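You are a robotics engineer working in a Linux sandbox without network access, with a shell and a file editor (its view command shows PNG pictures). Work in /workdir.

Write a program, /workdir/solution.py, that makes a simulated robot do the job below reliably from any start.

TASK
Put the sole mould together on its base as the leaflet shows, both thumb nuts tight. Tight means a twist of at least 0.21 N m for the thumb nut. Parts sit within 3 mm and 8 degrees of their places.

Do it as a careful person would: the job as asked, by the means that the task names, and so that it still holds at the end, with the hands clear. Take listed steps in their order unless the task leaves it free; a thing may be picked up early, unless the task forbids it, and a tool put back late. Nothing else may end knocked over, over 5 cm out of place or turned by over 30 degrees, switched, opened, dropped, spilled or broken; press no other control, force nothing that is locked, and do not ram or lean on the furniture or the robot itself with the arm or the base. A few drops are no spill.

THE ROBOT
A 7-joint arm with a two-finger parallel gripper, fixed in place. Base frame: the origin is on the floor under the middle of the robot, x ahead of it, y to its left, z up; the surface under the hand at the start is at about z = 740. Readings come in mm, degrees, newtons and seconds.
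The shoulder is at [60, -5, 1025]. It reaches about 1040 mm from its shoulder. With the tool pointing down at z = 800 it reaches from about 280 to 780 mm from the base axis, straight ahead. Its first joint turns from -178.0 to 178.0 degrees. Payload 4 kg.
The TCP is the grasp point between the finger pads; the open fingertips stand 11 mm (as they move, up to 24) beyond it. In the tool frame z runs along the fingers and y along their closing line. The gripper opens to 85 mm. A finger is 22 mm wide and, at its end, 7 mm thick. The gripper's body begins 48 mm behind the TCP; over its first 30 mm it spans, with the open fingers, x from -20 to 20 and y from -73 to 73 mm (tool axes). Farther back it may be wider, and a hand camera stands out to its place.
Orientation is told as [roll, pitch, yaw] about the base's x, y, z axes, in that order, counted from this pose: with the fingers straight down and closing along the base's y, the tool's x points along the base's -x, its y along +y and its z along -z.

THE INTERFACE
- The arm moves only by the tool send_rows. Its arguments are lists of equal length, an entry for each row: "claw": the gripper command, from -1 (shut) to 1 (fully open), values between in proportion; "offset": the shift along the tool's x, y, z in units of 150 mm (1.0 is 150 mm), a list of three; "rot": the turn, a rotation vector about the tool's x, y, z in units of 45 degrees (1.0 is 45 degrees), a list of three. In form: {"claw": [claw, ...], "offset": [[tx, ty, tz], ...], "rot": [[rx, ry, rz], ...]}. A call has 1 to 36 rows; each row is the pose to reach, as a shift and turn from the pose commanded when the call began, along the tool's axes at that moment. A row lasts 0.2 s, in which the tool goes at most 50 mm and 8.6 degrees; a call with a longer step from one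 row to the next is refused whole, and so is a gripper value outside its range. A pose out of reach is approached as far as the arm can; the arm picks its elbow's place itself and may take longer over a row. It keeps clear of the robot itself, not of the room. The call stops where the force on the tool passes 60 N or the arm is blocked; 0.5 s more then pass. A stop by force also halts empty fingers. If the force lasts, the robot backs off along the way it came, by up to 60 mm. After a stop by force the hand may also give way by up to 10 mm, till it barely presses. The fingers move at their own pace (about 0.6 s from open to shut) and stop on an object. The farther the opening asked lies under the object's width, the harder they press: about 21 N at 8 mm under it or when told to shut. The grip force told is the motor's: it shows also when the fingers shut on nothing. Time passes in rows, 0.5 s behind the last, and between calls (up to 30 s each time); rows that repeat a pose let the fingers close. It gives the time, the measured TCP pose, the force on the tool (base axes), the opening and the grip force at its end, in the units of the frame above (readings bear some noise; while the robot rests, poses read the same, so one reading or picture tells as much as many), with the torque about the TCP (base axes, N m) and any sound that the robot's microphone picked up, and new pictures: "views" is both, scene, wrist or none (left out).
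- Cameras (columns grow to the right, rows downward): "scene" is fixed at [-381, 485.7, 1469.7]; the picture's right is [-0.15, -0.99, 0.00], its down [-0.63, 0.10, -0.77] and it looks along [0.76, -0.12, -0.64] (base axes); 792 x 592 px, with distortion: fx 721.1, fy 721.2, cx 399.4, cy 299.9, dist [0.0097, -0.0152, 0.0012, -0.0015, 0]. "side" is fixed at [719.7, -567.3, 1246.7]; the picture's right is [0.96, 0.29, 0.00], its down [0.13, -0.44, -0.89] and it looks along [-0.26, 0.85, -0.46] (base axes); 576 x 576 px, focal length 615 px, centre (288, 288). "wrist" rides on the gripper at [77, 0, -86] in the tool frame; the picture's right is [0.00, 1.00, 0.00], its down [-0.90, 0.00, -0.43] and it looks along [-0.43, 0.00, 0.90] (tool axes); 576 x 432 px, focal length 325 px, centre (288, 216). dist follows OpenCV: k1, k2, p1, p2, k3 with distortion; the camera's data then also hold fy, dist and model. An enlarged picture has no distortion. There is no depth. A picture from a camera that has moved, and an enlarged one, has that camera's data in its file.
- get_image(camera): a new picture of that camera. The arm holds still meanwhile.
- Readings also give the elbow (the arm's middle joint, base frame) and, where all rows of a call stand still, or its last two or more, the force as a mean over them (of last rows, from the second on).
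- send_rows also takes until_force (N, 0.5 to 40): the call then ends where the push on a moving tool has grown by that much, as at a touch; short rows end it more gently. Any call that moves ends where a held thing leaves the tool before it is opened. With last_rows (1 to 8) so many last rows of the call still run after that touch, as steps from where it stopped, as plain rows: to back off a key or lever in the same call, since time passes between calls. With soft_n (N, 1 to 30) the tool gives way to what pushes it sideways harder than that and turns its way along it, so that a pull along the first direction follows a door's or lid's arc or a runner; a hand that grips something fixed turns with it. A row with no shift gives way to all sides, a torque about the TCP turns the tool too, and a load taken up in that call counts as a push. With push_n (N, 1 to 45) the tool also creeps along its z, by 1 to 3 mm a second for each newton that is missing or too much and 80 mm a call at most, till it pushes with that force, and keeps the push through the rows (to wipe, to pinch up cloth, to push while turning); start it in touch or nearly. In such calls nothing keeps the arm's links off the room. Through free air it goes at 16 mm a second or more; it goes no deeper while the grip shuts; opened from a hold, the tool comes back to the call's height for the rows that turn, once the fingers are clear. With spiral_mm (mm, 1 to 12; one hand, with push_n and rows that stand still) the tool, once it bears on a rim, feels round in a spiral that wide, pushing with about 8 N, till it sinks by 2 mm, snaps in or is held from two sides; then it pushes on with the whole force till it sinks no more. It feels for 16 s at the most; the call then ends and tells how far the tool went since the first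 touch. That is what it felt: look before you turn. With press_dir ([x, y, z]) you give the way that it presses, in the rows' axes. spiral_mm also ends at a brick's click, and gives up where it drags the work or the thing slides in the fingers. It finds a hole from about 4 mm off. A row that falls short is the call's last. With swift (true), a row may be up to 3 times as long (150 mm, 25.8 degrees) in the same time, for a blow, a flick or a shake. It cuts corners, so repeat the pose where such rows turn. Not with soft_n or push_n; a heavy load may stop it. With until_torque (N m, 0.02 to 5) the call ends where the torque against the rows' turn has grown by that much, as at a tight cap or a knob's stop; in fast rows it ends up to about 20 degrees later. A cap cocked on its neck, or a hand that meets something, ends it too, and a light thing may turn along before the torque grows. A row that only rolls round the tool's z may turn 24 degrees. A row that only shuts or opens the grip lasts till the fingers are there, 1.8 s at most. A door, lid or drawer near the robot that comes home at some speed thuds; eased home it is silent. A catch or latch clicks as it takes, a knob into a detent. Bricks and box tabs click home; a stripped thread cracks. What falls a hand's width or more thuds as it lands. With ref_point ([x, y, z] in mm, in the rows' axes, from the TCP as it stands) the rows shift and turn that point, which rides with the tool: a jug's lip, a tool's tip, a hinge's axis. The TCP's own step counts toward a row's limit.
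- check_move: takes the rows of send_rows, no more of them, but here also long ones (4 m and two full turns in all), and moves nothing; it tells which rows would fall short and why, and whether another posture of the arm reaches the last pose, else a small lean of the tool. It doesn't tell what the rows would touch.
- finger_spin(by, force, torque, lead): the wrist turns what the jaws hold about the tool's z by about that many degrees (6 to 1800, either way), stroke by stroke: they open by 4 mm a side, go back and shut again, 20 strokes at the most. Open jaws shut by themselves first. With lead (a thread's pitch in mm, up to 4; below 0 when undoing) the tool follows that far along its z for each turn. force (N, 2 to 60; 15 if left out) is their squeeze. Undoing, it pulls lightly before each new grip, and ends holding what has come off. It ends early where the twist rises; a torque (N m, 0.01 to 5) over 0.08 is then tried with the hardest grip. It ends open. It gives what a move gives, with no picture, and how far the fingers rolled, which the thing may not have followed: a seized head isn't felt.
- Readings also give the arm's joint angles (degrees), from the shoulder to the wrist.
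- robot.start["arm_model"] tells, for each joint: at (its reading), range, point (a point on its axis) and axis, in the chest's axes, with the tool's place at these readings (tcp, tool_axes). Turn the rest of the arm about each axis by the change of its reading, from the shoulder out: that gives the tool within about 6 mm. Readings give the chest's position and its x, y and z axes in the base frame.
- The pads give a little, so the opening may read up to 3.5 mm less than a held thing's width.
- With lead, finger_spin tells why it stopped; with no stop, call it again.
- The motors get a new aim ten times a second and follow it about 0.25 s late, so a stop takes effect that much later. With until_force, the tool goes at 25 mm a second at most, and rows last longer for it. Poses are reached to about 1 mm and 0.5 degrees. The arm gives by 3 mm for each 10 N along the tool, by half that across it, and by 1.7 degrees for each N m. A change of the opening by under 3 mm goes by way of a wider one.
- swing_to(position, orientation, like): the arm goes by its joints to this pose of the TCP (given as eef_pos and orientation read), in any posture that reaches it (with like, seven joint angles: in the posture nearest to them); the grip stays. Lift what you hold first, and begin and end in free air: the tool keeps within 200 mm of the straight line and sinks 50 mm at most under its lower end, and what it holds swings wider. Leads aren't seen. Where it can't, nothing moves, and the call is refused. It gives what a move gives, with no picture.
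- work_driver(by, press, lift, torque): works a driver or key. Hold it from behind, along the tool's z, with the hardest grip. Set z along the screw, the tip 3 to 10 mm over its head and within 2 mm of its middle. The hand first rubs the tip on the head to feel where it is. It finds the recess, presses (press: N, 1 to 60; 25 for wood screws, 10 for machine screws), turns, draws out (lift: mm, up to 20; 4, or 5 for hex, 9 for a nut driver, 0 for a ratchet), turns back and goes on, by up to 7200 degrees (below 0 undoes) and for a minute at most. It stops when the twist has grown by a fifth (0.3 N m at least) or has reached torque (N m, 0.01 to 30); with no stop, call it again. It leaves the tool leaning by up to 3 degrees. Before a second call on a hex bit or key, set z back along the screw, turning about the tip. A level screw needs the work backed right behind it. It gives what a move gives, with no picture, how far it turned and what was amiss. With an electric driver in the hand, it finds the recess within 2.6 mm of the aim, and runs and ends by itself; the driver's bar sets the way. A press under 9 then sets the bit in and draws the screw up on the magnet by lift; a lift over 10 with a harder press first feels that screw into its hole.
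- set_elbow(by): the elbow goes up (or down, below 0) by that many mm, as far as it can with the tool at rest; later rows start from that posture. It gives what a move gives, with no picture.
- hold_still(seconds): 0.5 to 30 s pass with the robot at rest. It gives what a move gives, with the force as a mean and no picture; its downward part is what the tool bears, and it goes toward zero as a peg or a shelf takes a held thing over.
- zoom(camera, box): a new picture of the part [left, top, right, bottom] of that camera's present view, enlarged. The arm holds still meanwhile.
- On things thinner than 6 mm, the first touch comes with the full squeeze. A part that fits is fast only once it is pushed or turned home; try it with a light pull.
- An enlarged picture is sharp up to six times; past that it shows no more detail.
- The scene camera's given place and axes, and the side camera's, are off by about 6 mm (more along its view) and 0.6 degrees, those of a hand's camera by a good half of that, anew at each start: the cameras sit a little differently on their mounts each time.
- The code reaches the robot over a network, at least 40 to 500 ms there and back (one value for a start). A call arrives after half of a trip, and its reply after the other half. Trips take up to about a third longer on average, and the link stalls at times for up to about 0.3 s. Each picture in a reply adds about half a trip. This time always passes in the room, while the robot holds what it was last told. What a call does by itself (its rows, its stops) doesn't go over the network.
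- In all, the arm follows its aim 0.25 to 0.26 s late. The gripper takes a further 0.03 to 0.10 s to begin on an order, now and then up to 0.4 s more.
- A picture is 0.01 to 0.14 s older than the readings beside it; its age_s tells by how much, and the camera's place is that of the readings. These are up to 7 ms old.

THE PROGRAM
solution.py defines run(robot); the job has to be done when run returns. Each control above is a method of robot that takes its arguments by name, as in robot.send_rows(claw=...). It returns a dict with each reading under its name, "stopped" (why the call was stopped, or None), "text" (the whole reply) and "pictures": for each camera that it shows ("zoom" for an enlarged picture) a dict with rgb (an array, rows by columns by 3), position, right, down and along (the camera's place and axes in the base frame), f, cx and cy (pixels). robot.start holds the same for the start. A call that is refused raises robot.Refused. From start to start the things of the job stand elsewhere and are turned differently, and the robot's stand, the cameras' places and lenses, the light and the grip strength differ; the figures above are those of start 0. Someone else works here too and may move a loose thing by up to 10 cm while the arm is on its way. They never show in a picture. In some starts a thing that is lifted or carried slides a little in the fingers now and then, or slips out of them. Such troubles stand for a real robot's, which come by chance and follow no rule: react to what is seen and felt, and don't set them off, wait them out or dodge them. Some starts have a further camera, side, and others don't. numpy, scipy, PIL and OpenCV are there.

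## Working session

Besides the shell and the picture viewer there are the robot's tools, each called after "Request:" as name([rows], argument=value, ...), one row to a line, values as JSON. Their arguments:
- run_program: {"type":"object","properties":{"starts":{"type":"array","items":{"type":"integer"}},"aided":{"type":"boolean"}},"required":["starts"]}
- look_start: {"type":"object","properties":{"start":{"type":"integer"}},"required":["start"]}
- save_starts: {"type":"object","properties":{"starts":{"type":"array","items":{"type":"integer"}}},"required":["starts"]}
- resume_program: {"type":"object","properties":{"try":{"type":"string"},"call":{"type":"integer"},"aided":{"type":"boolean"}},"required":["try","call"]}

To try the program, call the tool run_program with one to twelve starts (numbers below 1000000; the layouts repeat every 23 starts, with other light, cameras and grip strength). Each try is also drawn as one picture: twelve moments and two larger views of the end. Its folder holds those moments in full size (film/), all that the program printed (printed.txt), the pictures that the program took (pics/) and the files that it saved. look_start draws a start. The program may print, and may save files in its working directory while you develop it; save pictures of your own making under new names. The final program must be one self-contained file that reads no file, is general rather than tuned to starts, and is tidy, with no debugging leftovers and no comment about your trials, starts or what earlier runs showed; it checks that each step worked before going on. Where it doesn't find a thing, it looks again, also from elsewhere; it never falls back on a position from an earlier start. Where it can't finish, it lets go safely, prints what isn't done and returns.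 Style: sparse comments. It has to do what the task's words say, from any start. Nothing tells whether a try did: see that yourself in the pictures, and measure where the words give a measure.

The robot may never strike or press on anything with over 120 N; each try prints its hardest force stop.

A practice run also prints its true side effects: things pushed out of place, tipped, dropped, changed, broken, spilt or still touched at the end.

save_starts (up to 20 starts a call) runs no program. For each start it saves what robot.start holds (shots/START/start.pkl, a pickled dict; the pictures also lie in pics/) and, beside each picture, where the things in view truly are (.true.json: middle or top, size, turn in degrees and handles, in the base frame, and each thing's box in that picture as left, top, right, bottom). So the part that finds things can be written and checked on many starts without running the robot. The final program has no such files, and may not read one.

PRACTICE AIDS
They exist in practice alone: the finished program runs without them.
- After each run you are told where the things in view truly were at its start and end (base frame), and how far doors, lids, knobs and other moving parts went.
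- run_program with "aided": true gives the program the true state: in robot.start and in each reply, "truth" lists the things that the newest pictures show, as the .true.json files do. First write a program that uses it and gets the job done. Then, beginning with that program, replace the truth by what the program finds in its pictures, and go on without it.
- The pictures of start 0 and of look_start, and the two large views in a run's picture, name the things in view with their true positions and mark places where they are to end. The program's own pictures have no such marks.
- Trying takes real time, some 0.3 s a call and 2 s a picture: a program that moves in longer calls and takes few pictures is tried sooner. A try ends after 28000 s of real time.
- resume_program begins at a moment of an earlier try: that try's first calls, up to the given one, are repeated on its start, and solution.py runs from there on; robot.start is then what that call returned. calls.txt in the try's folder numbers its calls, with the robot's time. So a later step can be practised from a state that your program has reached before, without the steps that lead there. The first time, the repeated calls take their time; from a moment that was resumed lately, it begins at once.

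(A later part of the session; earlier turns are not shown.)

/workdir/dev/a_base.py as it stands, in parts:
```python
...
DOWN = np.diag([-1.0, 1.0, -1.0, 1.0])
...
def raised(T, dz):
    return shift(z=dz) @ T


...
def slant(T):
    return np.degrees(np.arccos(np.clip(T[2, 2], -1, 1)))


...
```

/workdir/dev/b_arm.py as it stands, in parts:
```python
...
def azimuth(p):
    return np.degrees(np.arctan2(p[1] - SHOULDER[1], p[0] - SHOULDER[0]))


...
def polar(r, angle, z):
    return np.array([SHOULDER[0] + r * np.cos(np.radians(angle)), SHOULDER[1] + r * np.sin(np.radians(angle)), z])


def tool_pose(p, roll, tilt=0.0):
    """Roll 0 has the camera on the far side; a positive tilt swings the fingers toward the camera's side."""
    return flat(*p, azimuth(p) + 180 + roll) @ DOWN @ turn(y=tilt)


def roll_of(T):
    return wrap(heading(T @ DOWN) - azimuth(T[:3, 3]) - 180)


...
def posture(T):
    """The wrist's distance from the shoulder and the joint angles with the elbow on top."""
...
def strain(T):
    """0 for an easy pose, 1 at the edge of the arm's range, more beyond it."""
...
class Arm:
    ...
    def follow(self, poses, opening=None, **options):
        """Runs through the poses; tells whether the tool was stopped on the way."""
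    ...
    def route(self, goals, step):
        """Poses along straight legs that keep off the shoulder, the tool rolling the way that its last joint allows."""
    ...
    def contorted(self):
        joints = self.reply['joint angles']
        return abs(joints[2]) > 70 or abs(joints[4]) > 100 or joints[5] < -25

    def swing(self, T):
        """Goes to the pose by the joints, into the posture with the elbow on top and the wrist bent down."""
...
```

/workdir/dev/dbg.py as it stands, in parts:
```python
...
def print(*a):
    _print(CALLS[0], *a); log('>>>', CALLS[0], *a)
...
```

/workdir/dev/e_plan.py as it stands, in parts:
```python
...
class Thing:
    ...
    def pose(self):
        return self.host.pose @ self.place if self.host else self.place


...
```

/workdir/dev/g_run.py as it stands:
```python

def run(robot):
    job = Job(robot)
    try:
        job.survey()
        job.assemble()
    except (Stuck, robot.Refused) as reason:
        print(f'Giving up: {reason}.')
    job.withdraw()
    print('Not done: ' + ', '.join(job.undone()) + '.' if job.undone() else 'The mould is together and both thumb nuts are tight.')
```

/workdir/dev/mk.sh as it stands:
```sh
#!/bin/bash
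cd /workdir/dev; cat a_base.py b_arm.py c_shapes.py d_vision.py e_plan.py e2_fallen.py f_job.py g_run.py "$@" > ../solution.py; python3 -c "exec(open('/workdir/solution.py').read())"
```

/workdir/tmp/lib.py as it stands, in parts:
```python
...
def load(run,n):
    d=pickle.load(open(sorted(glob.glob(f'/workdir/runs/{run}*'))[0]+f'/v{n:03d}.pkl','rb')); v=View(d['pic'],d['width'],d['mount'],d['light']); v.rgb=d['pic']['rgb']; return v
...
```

```bash
cd /workdir/runs/029_start70; cut -c1-230 log.txt | sed -n '1,200p' | grep -v '^ *[0-9]* track' | tail -75
```

```text
 32 mount   7 [-1.27, -1.82, -11.0, 0.2, 0.18, 0.02] [483.3 537.6 739.9] -22.48 0.29
 32 stock   v16 missing []
== 0 waist insert 118
 32 plan    cost 0.39 w36 tilt 0 lean 0 open 52 
 35 seen    v16 waist insert [0.8 0.2 0. ] [527.7 141.3 739.9]
 38 grip    err [-0.3  0.3 -0.1] [0.1 0.  0. ] F [-1.  -0.3  0.1] w 37.1 35.9 t 78.1
    ! 39 send_rows stopped in row 12: the held thing left the tool; the commanded pose is now the measured one ['heard: thud'] [500.5, 290.1, 852.6]
>>> 39 Trying again: the part slipped out of the fingers.
 47 found   v19 waist insert 0.97 [515.1 176.6 746. ] 1
 54 inspect v22 waist insert 0.96 0.42 0.54 0.43 [515.1 176.4 746.3] [ -1.2  -0.2 100. ]
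 54 plan    cost 0.39 w36 tilt 0 lean 0 open 52 
 57 seen    v23 waist insert [0.2 0.  0.1] [517.5 177.9 739.9]
 60 grip    err [0.1 0.4 0.1] [-0.  -0.1 -0.2] F [ 0.8  0.  -0.9] w 36.8 35.2 t 123.1
 62 held    v24 waist insert q0.97 u0.96 s0.84 [ 0.2 -0.4  0.2 -0.3  0.6 -0.1] F [-0.1  0.1 -1.4] [1. 4. 0.] w 36.8
 66 down    err [-0.3  0.2 -0. ] [-0.1 -0.2  0.2] F [ 1.8  0.1 -0.1] w 36.8 35.8 t 136.7 [0. 0.]
 72 placed  v25 waist insert q0.94 u0.96 s1.00 [-0.1  0.2 -0.1 -0.   0.6 -0.3]
== 1 heel insert 187
 72 plan    cost 0.39 w38.4 tilt 0 lean 0 open 54.4 
 74 seen    v26 heel insert [ 0.4  0.2 -0.2] [332.3 473.1 739.9]
 77 grip    err [ 0.3 -0.2  0.2] [-0.  -0.1 -0.3] F [1.  0.2 0. ] w 38.3 36.3 t 151.7
 79 held    v27 heel insert q1.00 u0.95 s0.72 [-0.5 -0.2 -0.4 -0.2  0.6  0.6] F [ 0.1 -0.2 -0.3] [-3.  1.  0.] w 38.3
 83 down    err [ 0.2  0.2 -0.3] [ 0.1 -0.2 -0.1] F [-0.1  0.3  0.2] w 38.3 35.9 t 164.5 [0. 0.]
 89 placed  v28 heel insert q0.81 u0.91 s0.81 [ 0.3 -0.1 -0.2 -0.2  0.  -0.3]
== 2 toe insert 220
 89 plan    cost 1.09 w52.2 tilt 0 lean 0 open 68.2 
 91 seen    v29 toe insert [ 0.  -0.  -0.2] [296.8 383.4 739.9]
 94 grip    err [0.6 0.  0.1] [-0.1  0.  -0.1] F [-0.5  0.6 -0.1] w 53.1 36.1 t 183.0
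 96 held    v30 toe insert q0.97 u0.95 s0.82 [-0.5 -0.7  0.2  0.1  0.5  0.2] F [ 0.2 -0.2 -0.9] [-4.  2.  1.] w 53.1
100 down    err [-0.  -0.3  0.7] [ 0.2  0.2 -0.1] F [-0.2 -0.2  0.1] w 53.1 35.6 t 198.1 [0. 0.]
106 placed  v31 toe insert q0.94 u0.95 s1.00 [ 0.4 -0.5  0.4 -0.   0.2 -0. ]
== 3 ball insert 255
106 plan    cost 0.52 w54.7 tilt 0 lean 0 open 70.7 
108 seen    v32 ball insert [ 0.2  0.2 -0. ] [402.9 378.1 739.9]
111 grip    err [ 0.5  0.6 -0.6] [-0.   0.1  0.1] F [-0.5 -0.6  0.2] w 54.8 35.4 t 215.1
113 held    v33 ball insert q0.99 u0.99 s0.74 [ 0.7  0.6 -0.5  0.4 -0.6  0.4] F [-0.7  0.4 -1.1] [ 1.  1. -2.] w 54.8
117 down    err [ 0.2  1.  10.7] [ 0.  -0.2  0.2] F [-0.4 -0.5  0.4] w 54.8 35.7 t 226.0 [0. 0.]
119 down    err [-0.5  0.5 10.7] [ 0.  -0.2  0.2] F [-0.5 -0.2 -0.2] w 54.8 35.7 t 228.5 [0. 0.]
121 down    err [ 1.1 -0.1  6.8] [ 0.  -0.2  0.2] F [ 1.3 -0.4 -0.3] w 54.8 35.3 t 232.0 [0.8 0.1]
123 down    err [0.9 1.  8.1] [ 0.  -0.2  0.2] F [ 0.4 -1.2  0.1] w 54.8 35.9 t 235.0 [0.8 0.1]
125 down    err [1.  0.1 6.9] [ 0.  -0.2  0.2] F [ 0.7 -0.2 -1.2] w 54.8 36.2 t 237.9 [1.6 0.1]
127 down    err [1.2 1.5 8.4] [ 0.  -0.2  0.2] F [0.  0.4 1. ] w 54.8 34.9 t 240.8 [1.2 0.8]
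129 down    err [0.1 1.3 8.1] [ 0.  -0.2  0.2] F [-0.8 -0.2  0.6] w 54.8 35.1 t 243.6 [0.4 0.7]
131 down    err [ 1.  -0.2 -0.6] [ 0.  -0.3  0.2] F [ 0.2 -0.4  0.7] w 54.8 36.0 t 247.6 [0. 0.]
137 placed  v34 ball insert q1.00 u1.00 s0.56 [-0.2  0.3 -0.4 -0.  -0.1 -0.3]
== 4 heel core 315
137 plan    cost 0.39 w19.6 tilt 0 lean 0 open 35.6 
139 seen    v35 heel core [-0.1 -0.4 -0.5] [190.6 493.  739.9]
142 grip    err [ 0.2  0.8 -0.3] [0.2 0.  0.2] F [0.5 0.6 0. ] w 19.7 35.9 t 263.0
    ! 143 send_rows stopped in row 7: the held thing left the tool; the commanded pose is now the measured one [] [209.1, 500.5, 852.9]
>>> 143 Trying again: the part slipped out of the fingers.
151 found   v38 heel core 0.96 [207.7 475.  744.6] 1
157 inspect v41 heel core 0.97 0.98 0.98 0.98 [207.8 474.9 744.4] [   0.7   -0.2 -100. ]
157 plan    cost 0.39 w19.6 tilt 0 lean 0 open 35.6 
159 seen    v42 heel core [ 0.1 -0.2  0.6] [208.  475.  739.9]
162 grip    err [ 0.2 -0.6  0.3] [ 0.1 -0.1 -0. ] F [ 1.4 -0.3 -0.3] w 20.2 35.6 t 307.7
    ! 163 send_rows stopped in row 9: the held thing left the tool; the commanded pose is now the measured one ['heard: thud'] [261.8, 495.3, 855.5]
>>> 163 Trying again: the part slipped out of the fingers.
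    ! 164 send_rows None ['heard: thud, thud'] [259.6, 495.8, 855.4]
171 found   v45 heel core
191 found   v55 heel core
197 found   v58 heel core
217 found   v68 heel core
>>> 217 Giving up: the heel core was not found.
>>> 219 Not done: putting in the heel core, putting in the size plug, putting in the guide pin, putting in the blue side frame, putting in the red side frame, putting in the lid, putting in the sprue bush, putting in the washer, p
>>> 219 end 478
```

View /workdir/runs/029_start70/film.png

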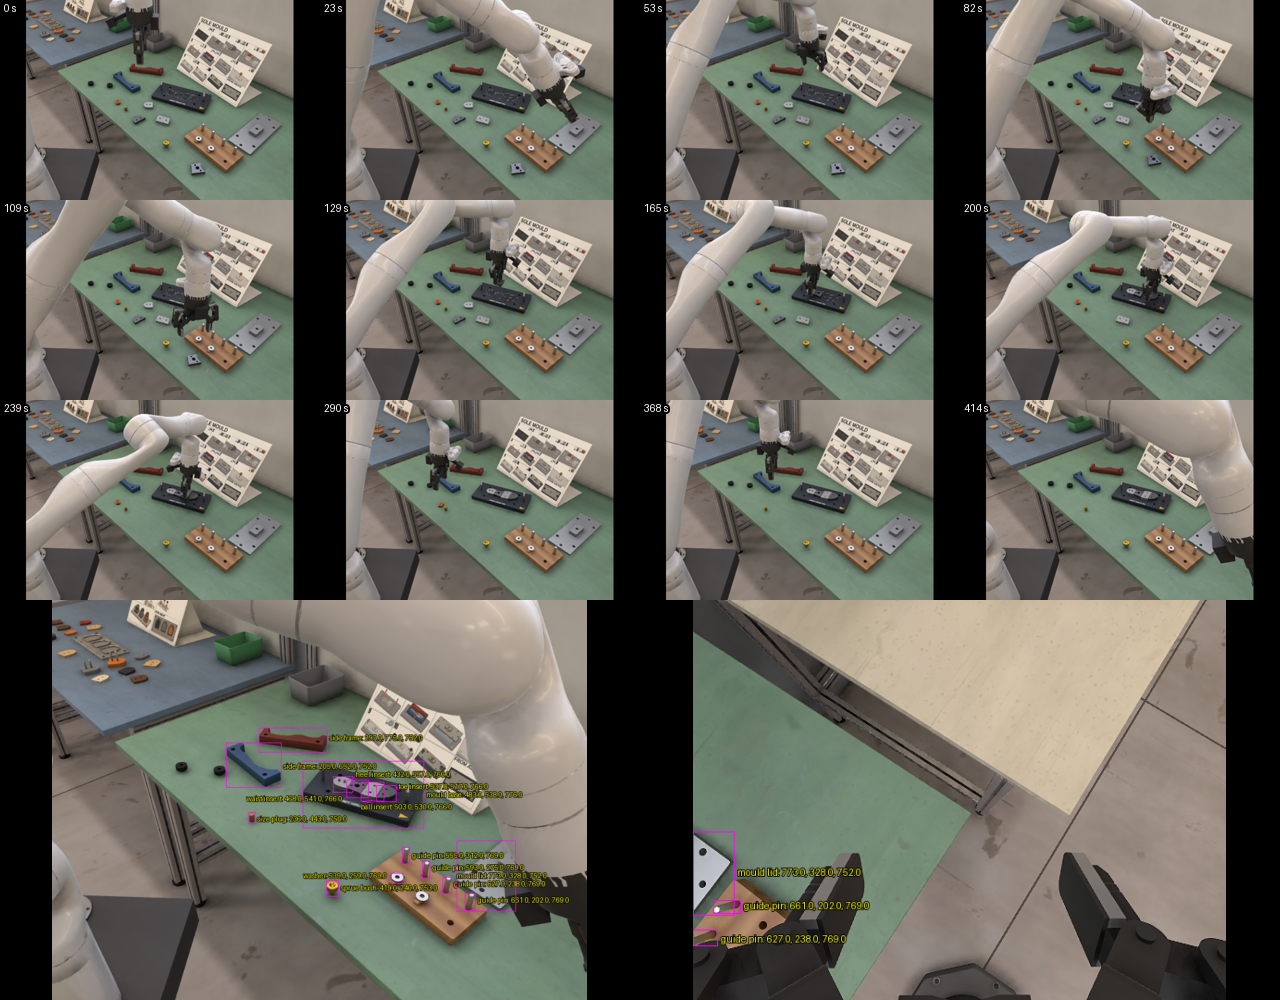

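```bash
cd /workdir/runs/029_start70; sed -n '140,166p' calls.txt; cat /workdir/tmp/lib.py; ls film pics | head -30
```

```text
140 257.9 s send_rows
141 261.6 s send_rows
142 263.0 s send_rows
143 265.1 s send_rows
144 266.1 s send_rows
145 269.7 s send_rows
146 271.4 s send_rows
147 271.5 s get_image
148 274.4 s send_rows
149 274.6 s get_image
150 277.6 s send_rows
151 277.7 s get_image
152 290.0 s send_rows
153 290.1 s get_image
154 293.5 s send_rows
155 293.6 s get_image
156 297.0 s send_rows
157 297.1 s get_image
158 301.4 s send_rows
159 301.5 s get_image
160 302.8 s send_rows
161 306.5 s send_rows
162 307.7 s send_rows
163 310.1 s send_rows
164 311.1 s send_rows
165 313.6 s send_rows
166 315.2 s send_rows
import pickle,sys,time,glob
src=''.join(open('/workdir/dev/'+f).read() for f in ('a_base.py','b_arm.py','c_shapes.py','d_vision.py','e_plan.py','e2_fallen.py','f_job.py'))
exec(compile(src,'lib','exec'))
from mont import mont
np.set_printoptions(precision=2,suppress=True,linewidth=200)
def paint(view,rgb,bodies=(),s=1,hand=True,hidden=None):
    im=cv2.resize(rgb[...,::-1],None,fx=s,fy=s,interpolation=cv2.INTER_CUBIC)
    if hand:
        for c in cv2.findContours(view.hand,cv2.RETR_LIST,cv2.CHAIN_APPROX_NONE)[0]: cv2.polylines(im,[(c*s).astype(np.int32)],True,(255,255,0))
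    for shape,T in bodies:
        e,_=view.edges(shape,T,view.hand if hidden is None else hidden)
        for u,k in zip(view.project(apply(T,e[:,:3]))*s-.5,e[:,6]):
            cv2.circle(im,(int(u[0]*16),int(u[1]*16)),10,[(0,0,255),(255,0,255),(0,255,255)][int(k)],-1,cv2.LINE_AA,4)
    return im
M0=screw([2.22,0.09,4.52,0.05,0,0.12])
def load(run,n):
    d=pickle.load(open(sorted(glob.glob(f'/workdir/runs/{run}*'))[0]+f'/v{n:03d}.pkl','rb')); v=View(d['pic'],d['width'],d['mount'],d['light']); v.rgb=d['pic']['rgb']; return v
def crop(f,size=380,zoom=1.3,marks=True):
    v,s=f.view,f.shape
    c=v.project(apply(f.pose,[0,0,s.height/2])); h=int(max(20,max(s.reach,s.height*.4)*v.f/norm(v.eye-f.pose[:3,3])*zoom)); k=size/2/h
    A=np.array([[k,0,size/2-k*(c[0]-.5)-.5],[0,k,size/2-k*(c[1]-.5)-.5]])
    im=cv2.warpAffine(v.rgb[...,::-1],A,(size,size),flags=cv2.INTER_CUBIC)
    P=lambda u:tuple((((u-c)*k+size/2-.5)*16).astype(int).tolist())
    if hasattr(f,'matches') and f.matches: m_=f.matches[0]; f.points,f.marks,f.found=m_.points,m_.marks,m_.found
    if hasattr(f,'points'):
        for u,m,ok in zip(v.project(apply(f.pose,f.points)),f.marks,f.found):
            if ok and marks: cv2.line(im,P(u),P(m),(0,255,0),1,cv2.LINE_AA,4)
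            cv2.circle(im,P(u),16,(0,0,255) if ok else (255,0,0),-1,cv2.LINE_AA,4)
    cv2.putText(im,f'{f.quality:.2f}',(5,size-8),0,.6,(255,255,255),2)
    return im
SH={s.name:s for s in list(globals().values()) if isinstance(s,Shape)}
def fits(run):
    return pickle.load(open(sorted(glob.glob(f'/workdir/runs/{run}*'))[0]+'/fits.pkl','rb'))
def show(v,shape,T,size=380,zoom=1.3,text='',hidden=None,floor=0):
    f=Fit.__new__(Fit); f.view,f.shape,f.pose,f.quality=v,shape,T,0
    e,_=v.edges(shape,T,v.hidden() if hidden is None else hidden,floor); f.points=e[:,:3]; f.found=np.ones(len(e),bool); f.marks=np.zeros((len(e),2))
    im=crop(f,size,zoom,False); im[-28:,:60]=0; cv2.putText(im,text,(5,size-8),0,.5,(255,255,255),1); return im
def state(run,name=None):
    f=sorted(glob.glob(f'/workdir/runs/{run}/state{name or "c*"}.pkl'))[0]; d=pickle.load(open(f,'rb'))
    job=Job.__new__(Job); T=d['things']; job.things=[Thing(SH[n],p) for n,p,h in T]
    for t,(n,p,h) in zip(job.things,T): t.host=None if h is None else job.things[h]
    job.base=job.things[0]; job.table=d["table"]; job.fumbles=[]; job.ground=d['ground']; job.mount=d['mount']
    solid=cv2.morphologyEx(job.ground,cv2.MORPH_CLOSE,np.ones((9,9))); job.off_table=cv2.distanceTransform(1-solid,cv2.DIST_L2,3)*GROUND_CELL
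    return job
film:
00_0s.png
01_23s.png
02_53s.png
03_82s.png
04_109s.png
05_129s.png
06_165s.png
07_200s.png
08_239s.png
09_290s.png
10_368s.png
11_414s.png

pics:
000_scene.json
000_scene.png
000_side.json
000_side.png
000_wrist.json
000_wrist.png
002_wrist.json
002_wrist.png
005_wrist.json
005_wrist.png
007_wrist.json
007_wrist.png
010_wrist.json
010_wrist.png
012_wrist.json
```

```bash
cd /workdir/tmp; cat > a1.py <<'EOF'
from lib import *
for n in range(52,57):
    v=load('029_start28',n); T=v.tool
    print(n,T[:3,3],'roll',round(roll_of(T)),'slant',round(slant(T@DOWN)),'strain',round(strain(T),2),posture(T))
ims=[cv2.resize(load('029_start28',n).rgb[...,::-1],None,fx=.6,fy=.6) for n in range(53,57)]
cv2.imwrite('o.png',np.hstack(ims))
EOF
OMP_NUM_THREADS=1 python3 a1.py; cat /workdir/runs/029_start28/pics/*_wrist.json | tail -1 | cut -c1-600; grep -h -A2 "slipped out" /workdir/runs/02[89]*/log.txt | grep -E "found|slipped" | cut -c1-150 | head -40
```

```text
52 [892.13  93.59 883.84] roll -31 slant 32 strain 0.65 (np.float64(712.2161172224816), array([ 13.45,  67.87,   0.  ,  29.04,  22.76,  58.93, -46.07]))
53 [553.53 232.34 855.87] roll 38 slant 32 strain 0.37 (np.float64(438.3656597261032), array([ 11.49,  34.88,   0.  , 108.45, -59.87,  28.92, 103.26]))
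54 [624.71 196.19 856.28] roll 44 slant 32 strain 0.11 (np.float64(502.2400397359385), array([  5.73,  40.7 ,   0.  ,  95.13, -49.25,  36.3 ,  95.9 ]))
55 [482.98 268.64 857.32] roll 30 slant 32 strain 0.72 (np.float64(381.83862531637544), array([ 19.34,  29.81,   0.  , 119.46, -73.97,  22.42, 111.62]))
56 [553.43 232.18 857.52] roll -22 slant 32 strain 0.69 (np.float64(407.9736947709917), array([ 34.09,  32.07,   0.  , 114.44,  72.74,  16.56, -99.1 ]))
{"position": [339.0, 197.6, 1158.3], "right": [0.0005, 1.0, 0.0], "down": [0.9029, -0.0005, 0.43], "along": [0.43, -0.0002, -0.9029], "f": 324.9, "cx": 288.0, "cy": 216.0, "age_s": 0.028}{"position": [439.3, 211.3, 1080.5], "right": [0.4823, -0.8761, -0.0019], "down": [-0.876, -0.4823, 0.0093], "along": [-0.009, -0.0028, -1.0], "f": 324.9, "cx": 288.0, "cy": 216.0, "age_s": 0.05}{"position": [618.8, 309.4, 1084.0], "right": [0.485, -0.8745, -0.0006], "down": [-0.8677, -0.4811, -0.1249], "along": [0.1089, 0.0611, -0.9922], "f": 324.9, "cx": 288.0, "cy": 216.0, "age_s": 0.046}{"position": [388.3
>>> 79 Trying again: the part slipped out of the fingers.
>>> 224 Trying again: the part slipped out of the fingers.
232 found   v51 blue side frame 0.98 [ 467.  -251.   751.3] 0
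>>> 223 Trying again: the part slipped out of the fingers.
232 found   v49 blue side frame 0.93 [111.1 562.1 752.1] 0
>>> 324 Trying again: the part slipped out of the fingers.
332 found   v72 washer 1.00 [347.5 215.1 742.1] 1
>>> 337 Trying again: the part slipped out of the fingers.
345 found   v73 washer 0.98 [651.3 119.5 766.7] 25
>>> 227 Trying again: the part slipped out of the fingers.
>>> 55 Trying again: the part slipped out of the fingers.
 63 found   v22 heel insert 0.99 [424.1  55.9 746.2] 0
>>> 304 Trying again: the part slipped out of the fingers.
312 found   v69 sprue bush 0.88 [662.7 124.7 751.3] 90
>>> 341 Trying again: the part slipped out of the fingers.
349 found   v78 sprue bush 0.88 [595.  -19.6 747.1] 56
>>> 39 Trying again: the part slipped out of the fingers.
 47 found   v19 waist insert 0.97 [515.1 176.6 746. ] 1
>>> 143 Trying again: the part slipped out of the fingers.
151 found   v38 heel core 0.96 [207.7 475.  744.6] 1
>>> 163 Trying again: the part slipped out of the fingers.
171 found   v45 heel core
```

View /workdir/runs/029_start28/film.png

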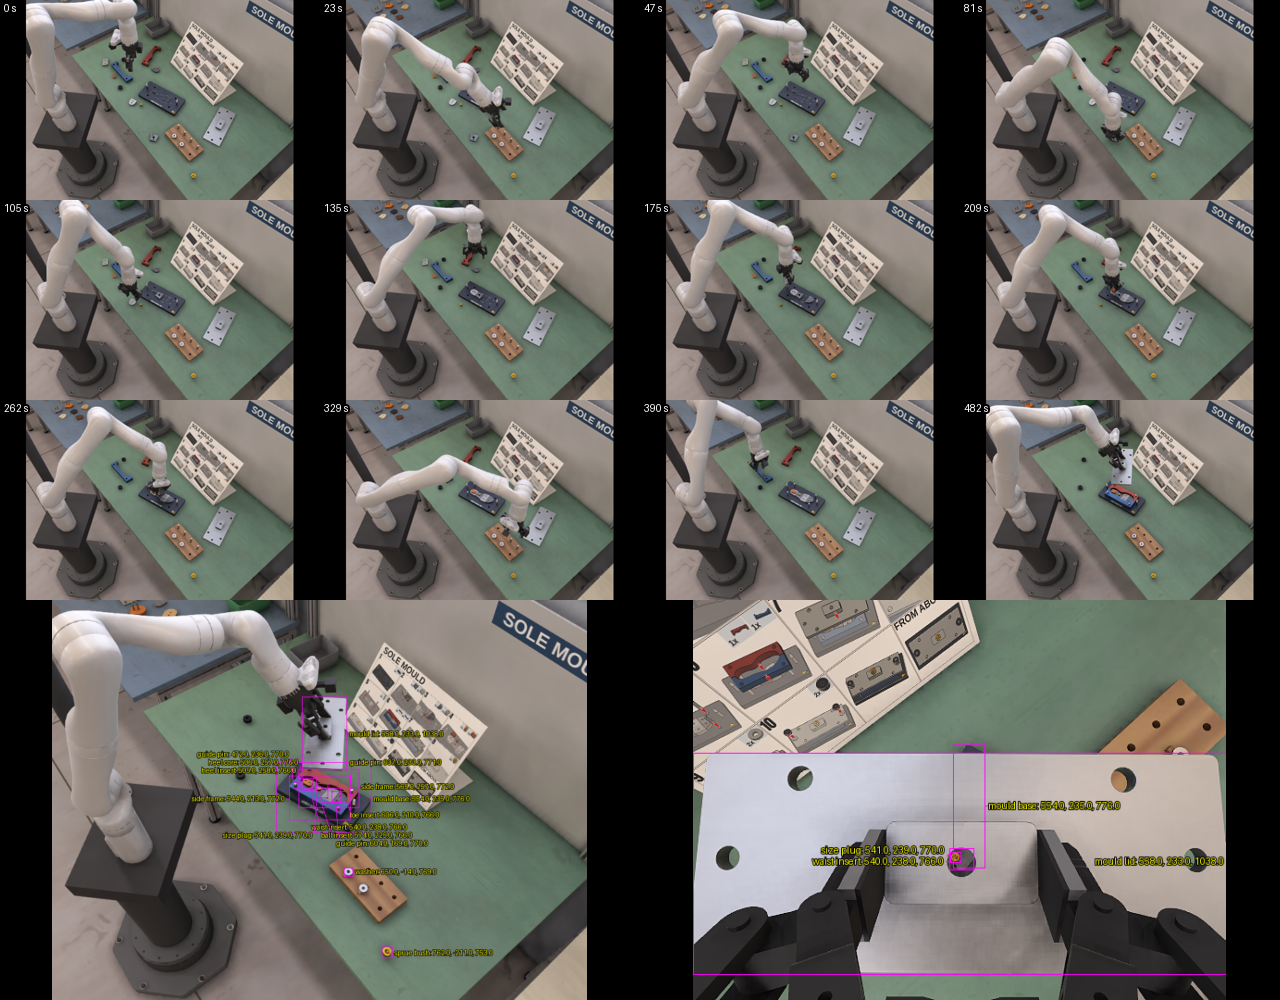

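```bash
cd /workdir/dev; cat d_vision.py
```

```text
# ---------------------------------------------------------------- vision

CAMERA = shift(76.7, 0, -86.5) @ turn(y=-25.5) @ turn(z=90)
# log(red / green), log(blue / green), tolerance, least and most brightness against the table
COLOURS = {'table': (-0.19, -0.13, 0.11, 0.2, 3), 'grey': (0.01, 0.04, 0.16, 0.55, 9), 'navy': (-0.06, 0.17, 0.16, 0, 0.9),
           'black': (0, 0.1, 0.2, 0, 0.7), 'blue': (-0.33, 0.33, 0.22, 0, 9), 'red': (0.7, -0.06, 0.3, 0, 9),
           'orange': (0.55, -0.55, 0.27, 0, 9), 'brass': (0.15, -0.8, 0.42, 0, 9), 'wood': (0.27, -0.3, 0.18, 0, 9)}
LEVEL = np.array([30, 30, 0.001, 0.001, 0.001, 20])
FREE = np.array([10, 10, 10, 20, 20, 20])
NUDGES = [screw(step) for step in 0.01 * np.eye(6)]


def block(*spans):
    """Corners of a block from (half x, least y, most y, z) cross-sections."""
    return np.array([(x, y, z) for half, a, b, z in spans for x in (-half, half) for y in (a, b)], float)


def finger_blocks(width):
    y, tip = width / 2, tip_reach(width)
    blocks = [block((11, y, y + 7.5, tip), (11, y, y + 13, tip - 38)),
              block((14, y + 3, y + 19, tip - 34), (20, 8 + y / 3, 52 + y / 2, -62))]
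    return blocks + [b * [1, -1, 1] for b in blocks]


def sample(image, uv, border=0):
    count = uv.size // 2
    places = np.resize(np.clip(uv - 0.5, -9, 9999).astype(np.float32), (count // 256 + 1, 256, 2))
    values = cv2.remap(image, places, None, cv2.INTER_LINEAR, borderValue=border)
    return values.reshape(-1, *image.shape[2:])[:count].reshape(uv.shape[:-1] + image.shape[2:])


class View:
    """A picture of the hand's camera. The mount is the camera's true place against its told one."""
    tolerance = 0.65

    def __init__(self, picture, width, mount, light=None):
        self.told = np.eye(4)
        self.told[:3] = np.c_[picture['right'], picture['down'], picture['along'], picture['position']]
        self.f, self.centre, self.width = picture['f'], np.array([picture['cx'], picture['cy']]), width
        rgb = picture['rgb'].astype(np.float32) + 4
        self.size = np.array(rgb.shape[1::-1])
        self.glow = cv2.GaussianBlur((rgb / 128) ** 2.2, (0, 0), 0.8)
        soft = np.log(cv2.GaussianBlur(rgb, (0, 0), 1.2))
        self.chroma = np.dstack([soft[..., 0] - soft[..., 1], soft[..., 2] - soft[..., 1], soft[..., 1]])
        green = (self.chroma[..., :2].max(2) < -0.03) & (self.chroma[..., :2].sum(2) < -0.2)
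        self.light = np.array([-0.19, -0.13, 4.9]) if light is None else light.copy()
        if green.mean() > 0.15:
            self.light = np.median(self.chroma[green], axis=0)
        self.masks = {}
        self.remount(mount)

    def remount(self, mount):
        self.pose = self.told @ mount
        self.eye = self.pose[:3, 3]
        self.tool = self.told @ inv(CAMERA)
        self.hand = np.zeros(self.size[::-1], np.uint8)
        for corners in finger_blocks(self.width):
            cv2.fillConvexPoly(self.hand, cv2.convexHull(self.project(apply(self.tool, corners)).astype(np.int32)), 1)

    def project(self, points):
        local = (points - self.eye) @ self.pose[:3, :3]
        return self.centre + self.f * local[..., :2] / np.maximum(local[..., 2:], 10)

    def ground(self, uv, z):
        rays = np.c_[(uv - self.centre) / self.f, np.ones(len(uv))] @ self.pose[:3, :3].T
        return self.eye + rays * (z - self.eye[2]) / np.minimum(rays[:, 2:], -0.2)

    def colour(self, name):
        if name not in self.masks:
            a, b, tolerance, least, most = COLOURS[name]
            c = self.chroma - (self.light - [*COLOURS['table'][:2], 0]).astype(np.float32)
            near, bright = np.hypot(c[..., 0] - a, np.maximum(c[..., 1], -0.9) - b) < tolerance, np.exp(c[..., 2])
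            self.masks[name] = near & (bright > least) & (bright < most)
        return (self.masks[name] & (self.hand == 0)).astype(np.float32)

    def cover(self, mask, prism, T):
        for z in prism.levels:
            cv2.fillPoly(mask, [self.project(apply(T, lifted(prism.outline, z))).astype(np.int32)], 1)

    def skyline(self, things):
        """For each pixel, the height at which the fingers or one of these things block the view."""
        heights = np.zeros(self.size[::-1], np.float32)
        layers = [apply(t.pose, lifted(p.outline, z)) for t in things for p in t.shape.prisms for z in p.levels]
        for layer in sorted(layers, key=lambda layer: layer[:, 2].mean()):
            cv2.fillPoly(heights, [self.project(layer).astype(np.int32)], layer[:, 2].mean())
        return np.maximum(heights, self.hand * np.float32(9999))

    def hidden(self, bodies=(), above=0):
        """The pixels taken up by the fingers and by the pieces of these things that rise above a height."""
        mask = self.hand.copy()
        for body in bodies:
            for prism in body.shape.prisms:
                if apply(body.pose, prism.corners)[:, 2].max() > above:
                    self.cover(mask, prism, body.pose)
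        return cv2.dilate(mask, np.ones((5, 5), np.uint8))

    def edges(self, shape, T, hidden, floor=0):
        """The shape's edges that are in sight above the floor, and the share of its rims and holes they make up."""
        mask, eye, rows, total = hidden.copy(), apply(inv(T), self.eye), [], 0
        kinds = 2 if slant(T) < 45 else 3
        for prism in sorted(shape.prisms, key=lambda p: abs(np.clip(eye[2], p.low, p.high) - eye[2])):
            edges = prism.edges(eye)
            points = apply(T, edges[:, :3])
            uv = self.project(points)
            inside = (uv > 3).all(1) & (uv < self.size - 3).all(1)
            rows.append(edges[inside & (sample(mask, uv, 1) == 0) & (points[:, 2] > floor)])
            total += (edges[:, 6] < kinds).sum()
            self.cover(mask, prism, T)
        rows = np.vstack(rows)
        return rows, (rows[:, 6] < kinds).sum() / max(total, 1)

    def nearest_edges(self, points, directions, span):
        """For each point, the picture's edge across its direction: place, normal and whether there is one."""
        uv = self.project(points)
        along = self.project(points + 0.01 * directions) - uv
        along /= norm(along)[:, None] + 1e-12
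        normals = along[:, ::-1] * [-1, 1]
        steps = np.arange(-span - 1, span + 1.01, 0.5)
        line = uv[:, None] + normals[:, None] * steps[:, None]
        strips = [sample(self.glow, np.clip(line + k * along[:, None], 0.5, self.size - 0.5)) for k in (-1, 0, 1)]
        profile = sum(strips) / 3
        slope = norm(profile[:, 2:] - profile[:, :-2]) / 1.73
        askew = norm(strips[2] - strips[0])[:, 2:-2] / 3.46
        before, here, after = slope[:, :-2], slope[:, 1:-1], slope[:, 2:]
        contrast = 41 * here / profile[:, 2:-2].mean(2) ** 0.77
        peak = (here >= before) & (here > after) & (contrast > 2) & (askew < 0.6 * here)
        merit = peak * np.sqrt(np.minimum(contrast, 25)) * np.exp(-0.5 * (steps[2:-2] / span) ** 2)
        i = np.arange(len(uv)), merit.argmax(1)
        offset = steps[2:-2][i[1]] + 0.25 * (before - after)[i] / np.minimum((before + after - 2 * here)[i], -1e-9)
        found = peak[i]
        return uv + normals * np.where(found, offset, 0)[:, None], normals, found


class Match:
    """A shape's edges in a view, each with the picture's nearest edge within some pixels."""

    def __init__(self, view, hidden, shape, T, floor, span, stage):
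        self.view, self.scale = view, view.f / norm(T[:3, 3] - view.eye)
        self.pixels = np.geomspace(max(span * self.scale, 2.5), max(1.35 + view.tolerance, 0.6 * self.scale), 4)[stage]
        edges, self.seen = view.edges(shape, T, hidden, floor)
        self.points, self.kinds = edges[:, :3], edges[:, 6]
        if len(edges):
            self.marks, self.normals, self.found = view.nearest_edges(
                apply(T, self.points), edges[:, 3:6] @ T[:3, :3].T, self.pixels)

    def miss(self, T):
        return ((self.view.project(apply(T, self.points)) - self.marks) * self.normals).sum(1)

    def good(self, T):
        return self.found & (abs(self.miss(T)) < self.view.tolerance + 0.25 * self.scale)


class Fit:
    """A shape's pose drawn onto the edges in a view and in more (view, hidden) pairs.

    Slack is how far it may stray, in its own axes.
    """

    def __init__(self, view, shape, guess, slack=LEVEL, hidden=None, span=3.0, floor=0, more=()):
        sights = [(view, view.hidden() if hidden is None else hidden), *more]
        stiffness = np.diag(1 / np.square(np.array(slack, float) * [1, 1, 1, 1, 1, 1 if shape.turns else 1e-4]))
        self.shape, self.view, self.pose, self.quality, self.support = shape, view, guess, 0.0, 0.0
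        for stage in range(4):
            matches = [Match(*sight, shape, self.pose, floor, span, stage) for sight in sights]
            self.seen, self.matches = np.mean([m.seen for m in matches]), [m for m in matches if len(m.points) >= 10]
            if not self.matches:
                return
            found, pixels = self.join(lambda m: m.found), self.join(lambda m: m.pixels + 0 * m.kinds)
            for _ in range(4):
                miss = self.miss(self.pose)
                slopes = np.array([self.miss(self.pose @ nudge) - miss for nudge in NUDGES]) / 0.01
                weighted = slopes * found / (1 + (4 * miss / pixels) ** 2)
                strayed = unscrew(inv(guess) @ self.pose)
                self.pose = self.pose @ screw(-np.linalg.solve(weighted @ slopes.T + stiffness,
                                                               weighted @ miss + stiffness @ strayed))
        good, kinds = self.join(lambda m: m.good(self.pose)), self.join(lambda m: m.kinds)
        shares = [good[kinds == kind].mean() for kind in (0, 1) if (kinds == kind).sum() > 8]
        self.support = good.mean()
        self.quality = float(np.mean(shares) + min(shares)) / 2 if shares else 0.0

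    def join(self, values):
        return np.concatenate([values(match) for match in self.matches])

    def miss(self, T):
        return self.join(lambda m: m.miss(T))

    def tint(self, colour, xy, z):
        uv = self.view.project(apply(self.pose, lifted(xy, z)))
        seen = sample(self.view.hand, uv, 1) == 0
        return sample(self.view.colour(colour), uv)[seen].mean() if seen.any() else 0.5

    def looks_right(self):
        shape = self.shape
        spot = not shape.spot or self.tint(shape.spot[2], disc(1.5, *shape.spot[:2]), shape.face.high) > 0.6
        return spot and self.tint(shape.colour, shape.skin, shape.face.high) > 0.5


def plan_view(view, low, high, cell, z):
    """A grid on the height z, and where its points are in the picture."""
    grid = np.dstack(np.meshgrid(*(np.arange(a, b + cell, cell) for a, b in zip(low, high)), [z]))
    return grid[..., :2], view.project(grid)


def likely_places(view, shape, z, cell, near, within):
    """Groups of places that have the shape's colour and, in a wide search, the table or the rack round them."""
    top = z + shape.face.high
    corners = view.ground(view.size * pairs(0, 0, 1, 0, 0, 1, 1, 1), top)[:, :2]
    low, high = np.maximum(corners.min(0), view.eye[:2] - 450), np.minimum(corners.max(0), view.eye[:2] + 450)
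    xy, uv = plan_view(view, low, high, 2 * cell, top)
    window = (2 * int(min(shape.reach * 0.3, 15) / cell) + 1,) * 2
    likely = cv2.blur(sample(view.colour(shape.colour), uv), window) > (0.6 if len(shape.skin) > 150 else 0.3)
    if near is not None:
        likely &= norm(xy - near[:2]) < within
    if within > 30 and likely.any():
        ring = view.project(lifted(disc(shape.reach + 12)[::3], 0) + lifted(xy[likely], top)[:, None])
        clear = view.colour('table') + view.colour('wood') + view.colour('navy') * (shape is PIN) + view.hand * np.float32(0.4)
        likely[likely] = sample(clear, ring, 0.4).mean(1) > 0.45
    count, groups = cv2.connectedComponents(cv2.dilate(likely.astype(np.uint8), np.ones((3, 3))))
    return [xy[groups == k] for k in range(1, count)]


def edge_maps(tone, seen, width):
    """For twelve directions of the normal, how well an edge runs by each pixel."""
    gx, gy = (cv2.Sobel(tone, cv2.CV_32F, k, 1 - k) / 8 for k in (1, 0))
    xx, xy, yy = (gx * gx).sum(2), (gx * gy).sum(2), (gy * gy).sum(2)
    angle, strength, square = np.arctan2(2 * xy, xx - yy) / 2, np.sqrt(xx + yy), np.ones((3, 3))
    strength = (strength > 0.75 * cv2.dilate(strength, square)) * np.clip((strength - 2) / 6, 0, 1) * cv2.erode(seen, square)
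    maps = [cv2.dilate(strength * cv2.pow(np.cos(angle - k * np.pi / 12), 12), np.ones((width, width))) for k in range(12)]
    return np.array([np.maximum(cv2.GaussianBlur(m, (width, width), 0), 0.4 * (1 - seen)) for m in maps])


def level_matches(view, shape, z, cell, places):
    """The level poses at these places that agree best with the picture's edges and colours."""
    top, margin = z + shape.face.high, cell * (int(shape.reach / cell) + 4)
    low = places.min(0) - margin
    xy, uv = plan_view(view, low, places.max(0) + margin, cell, top)
    stride = np.array([1, xy.shape[1]])
    at = np.round((places - low) / cell).astype(int) @ stride
    seen = 1 - sample(view.hidden().astype(np.float32), uv, 1)
    skin = np.maximum(sample(view.colour(shape.colour), uv), 0.5 * (1 - seen)).ravel()
    blur = max(0.3, 0.4 * cell * view.f / (view.eye[2] - top))
    tone = 170 * sample(cv2.GaussianBlur(view.glow, (0, 0), blur), uv) ** 0.25
    answers = edge_maps(tone, seen, 3).reshape(12, -1)

    def cells(xy, yaw):
        return np.round(xy @ turn(z=yaw)[:2, :2].T / cell).astype(int) @ stride

    def response(lines, yaw, spots):
        xy, normals = (np.vstack(part) for part in zip(*lines))
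        xy, normals = xy[::1 + len(xy) // 40], normals[::1 + len(xy) // 40]
        bins = np.round(np.arctan2(normals[:, 1], normals[:, 0]) * 12 / np.pi + yaw / 15).astype(int) % 12
        return answers[bins, spots[:, None] + cells(xy, yaw)].mean(1)

    scored = []
    for yaw in np.arange(0, 360 / shape.turns, min(12, 130 * cell / shape.reach)) if shape.turns else [0.0]:
        tint = skin[at[:, None] + cells(shape.skin[::1 + len(shape.skin) // 20], yaw)].mean(1)
        keep = np.flatnonzero(tint > 0.6)
        if not len(keep):
            continue
        score = response([shape.face.rim], yaw, at[keep])
        if shape.face.inner:
            score = 0.6 * score + 0.4 * response(shape.face.inner, yaw, at[keep])
        score *= 0.6 + 0.4 * tint[keep]
        scored += [(score[i], *places[keep[i]], yaw) for i in np.argsort(-score)[:20] if score[i] > 0.4]
    best = []
    for score, x, y, yaw in sorted(scored, reverse=True):
        if len(best) < 4 and all(np.hypot(x - a, y - b) > 5 * cell or abs(wrap((yaw - c) * shape.turns)) > 30
                                 for _, a, b, c in best):
            best.append((score, x, y, yaw))
    return [flat(x, y, z, yaw) for score, x, y, yaw in best if score > 0.75 * best[0][0]]


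def find(view, shape, z, slack=LEVEL, near=None, within=np.inf, hidden=None, floor=0):
    """The fits of the shape standing on the height z, the surest first."""
    cell, hidden = 2.0 if shape.reach > 50 else 1.0, view.hidden() if hidden is None else hidden
    guesses = [T for places in likely_places(view, shape, z, cell, near, within)
               for T in level_matches(view, shape, z, cell, places)]
    if slack[2] > 1:
        guesses = [max((Fit(view, shape, raised(T, dz), slack, hidden, 6) for dz in (-8, 0, 8)), key=lambda f: f.quality).pose for T in guesses]
    fits = [Fit(view, shape, T, slack, hidden, floor=floor) for T in guesses]
    return sorted((f for f in fits if f.quality > 0.55 and f.seen > 0.5 and f.looks_right()), key=lambda f: -f.quality)


def calibrate(fits):
    """The camera's mount and the base's pose that agree best with free fits of the base, and how much these disagree."""
    last, plate = fits[-1].pose, shift(z=PLATE)
    scatter, leeway = [0.4, 0.4, 0.6, 0.2, 0.2, 0.1], [4, 4, 5, 0.35, 0.35, 0.35]

    def base(v):
        return flat(*last[:3, 3] + v[6:9], heading(last) + v[9])

    def misses(v):
        seen = [fit.view.told @ screw(v) @ inv(fit.view.pose) @ fit.pose for fit in fits]
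        return np.concatenate([*[unscrew(inv(base(v) @ plate) @ T @ plate) / scatter for T in seen], v[:6] / leeway])

    v = least_squares(misses, least_squares(misses, np.zeros(10), loss='soft_l1').x, loss='cauchy', f_scale=2).x
    return screw(v), base(v), np.median(abs(misses(v)))
```

```bash
cd /workdir/dev; cat > e12.py <<'EOF'
def run(robot):
    arm = Arm(robot); arm.opening = 0
    print(robot.start['joint angles'], arm.pose[:3, 3], posture(arm.pose), roll_of(arm.pose))
    az = azimuth(arm.pose[:3, 3])
    arm.follow(arm.route([raised(arm.aim, 100)], 24))
    print(arm.reply['joint angles'], arm.pose[:3, 3])
    here = arm.pose.copy()
    for name, T in [('same', here)] + [((r, roll, tilt), tool_pose(polar(r, az, 1000), roll, tilt)) for tilt in (0, 20) for r in (480, 600) for roll in (0, -60, 60)]:
        try:
            arm.swing(T); print(name, 'ok', arm.reply['joint angles'], arm.reply['t'], arm.reply['text'][:300])
            if not arm.contorted(): break
        except robot.Refused as e:
            print(name, e)
EOF
./mk.sh e12.py
```

```text
(no output)
```

Request:
resume_program(try="029_start28", call=269)

```text
start 28: the program ran to its end; ended at 481 s after 2 calls; force stops 0; side effects: sm lid is still touched; picture: runs/030_start28/film.png
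truly, at the start (base frame, mm): mould base middle [554.0, 235.0, 776.0], turned -27.0 degrees; heel insert middle [387.0, 183.0, 746.0], turned 66.0 degrees; waist insert middle [543.0, -27.0, 746.0], turned 77.0 degrees; ball insert middle [153.0, 477.0, 746.0], turned -170.0 degrees; toe insert middle [491.0, 448.0, 746.0], turned -74.0 degrees; heel core middle [236.0, 368.0, 744.0], turned -59.0 degrees; size plug middle [442.0, 169.0, 750.0], turned -120.0 degrees; guide pin middle [668.0, 39.0, 769.0], turned -45.0 degrees; guide pin middle [704.0, 3.0, 769.0], turned -45.0 degrees; guide pin middle [739.0, -32.0, 769.0], turned -45.0 degrees; guide pin middle [774.0, -67.0, 769.0], turned -45.0 degrees; side frame middle [279.0, 405.0, 752.0], turned -45.0 degrees; side frame middle [448.0, 568.0, 752.0], turned 68.0 degrees; mould lid middle [896.0, 92.0, 752.0], turned -115.0 degrees; sprue bush middle [762.0, -211.0, 753.0], turned 81.0 degrees; washer middle [651.0, -14.0, 769.0], turned -45.0 degrees
truly, at the end (base frame, mm): mould base middle [554.0, 235.0, 776.0], turned -27.0 degrees; heel insert middle [504.0, 257.0, 766.0], turned -27.0 degrees; waist insert middle [540.0, 239.0, 766.0], turned -27.0 degrees; ball insert middle [574.0, 225.0, 766.0], turned -27.0 degrees; toe insert middle [607.0, 210.0, 766.0], turned -27.0 degrees; heel core middle [505.0, 257.0, 776.0], turned -26.0 degrees; size plug middle [541.0, 239.0, 770.0], turned -117.0 degrees; guide pin middle [472.0, 235.0, 770.0], turned -12.0 degrees; guide pin middle [505.0, 300.0, 770.0], turned -12.0 degrees; guide pin middle [604.0, 169.0, 770.0], turned -11.0 degrees; guide pin middle [637.0, 233.0, 770.0], turned -117.0 degrees; side frame middle [543.0, 212.0, 772.0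], turned -27.0 degrees; side frame middle [448.0, 568.0, 752.0], turned 68.0 degrees; mould lid middle [558.0, 233.0, 936.0], turned -86.0 degrees; sprue bush middle [762.0, -211.0, 753.0], turned 81.0 degrees; washer middle [650.0, -14.0, 769.0], turned -45.0 degrees
[68.5, 38.8, 50.8, 115.3, -63.7, 15.7, 29.7] [552.7 232.7 867.1] (np.float64(410.51169251636327), array([ 34.16640952,  30.86099662,   0.        , 113.94739591,
        67.05892673,  17.17440904, -93.03851338])) -22.052386782676763
[81.7, 35.6, 73.4, 108.3, -46.7, 34.1, 15.1] [553.6 232.  967.6]
same ok [34.4, 20.3, 1.1, 106.6, 32.2, 28.4, -55.4] 481.2 t: 481.2
eef_pos: [553.7, 232.4, 967.2]
orientation: [-0.5, 31.9, -176.8]
contact_force: [-0.6, 0.4, -5.9]
wrist_torque: [0.03, 0.02, -0.01]
gripper_width: 60.1
grip_force: 22.0
joint angles: [34.4, 20.3, 1.1, 106.6, 32.2, 28.4, -55.4]
elbow: [185.7, 80.4, 1419.6]
chest position: [-0.0, 0.1, 1024.8]
```

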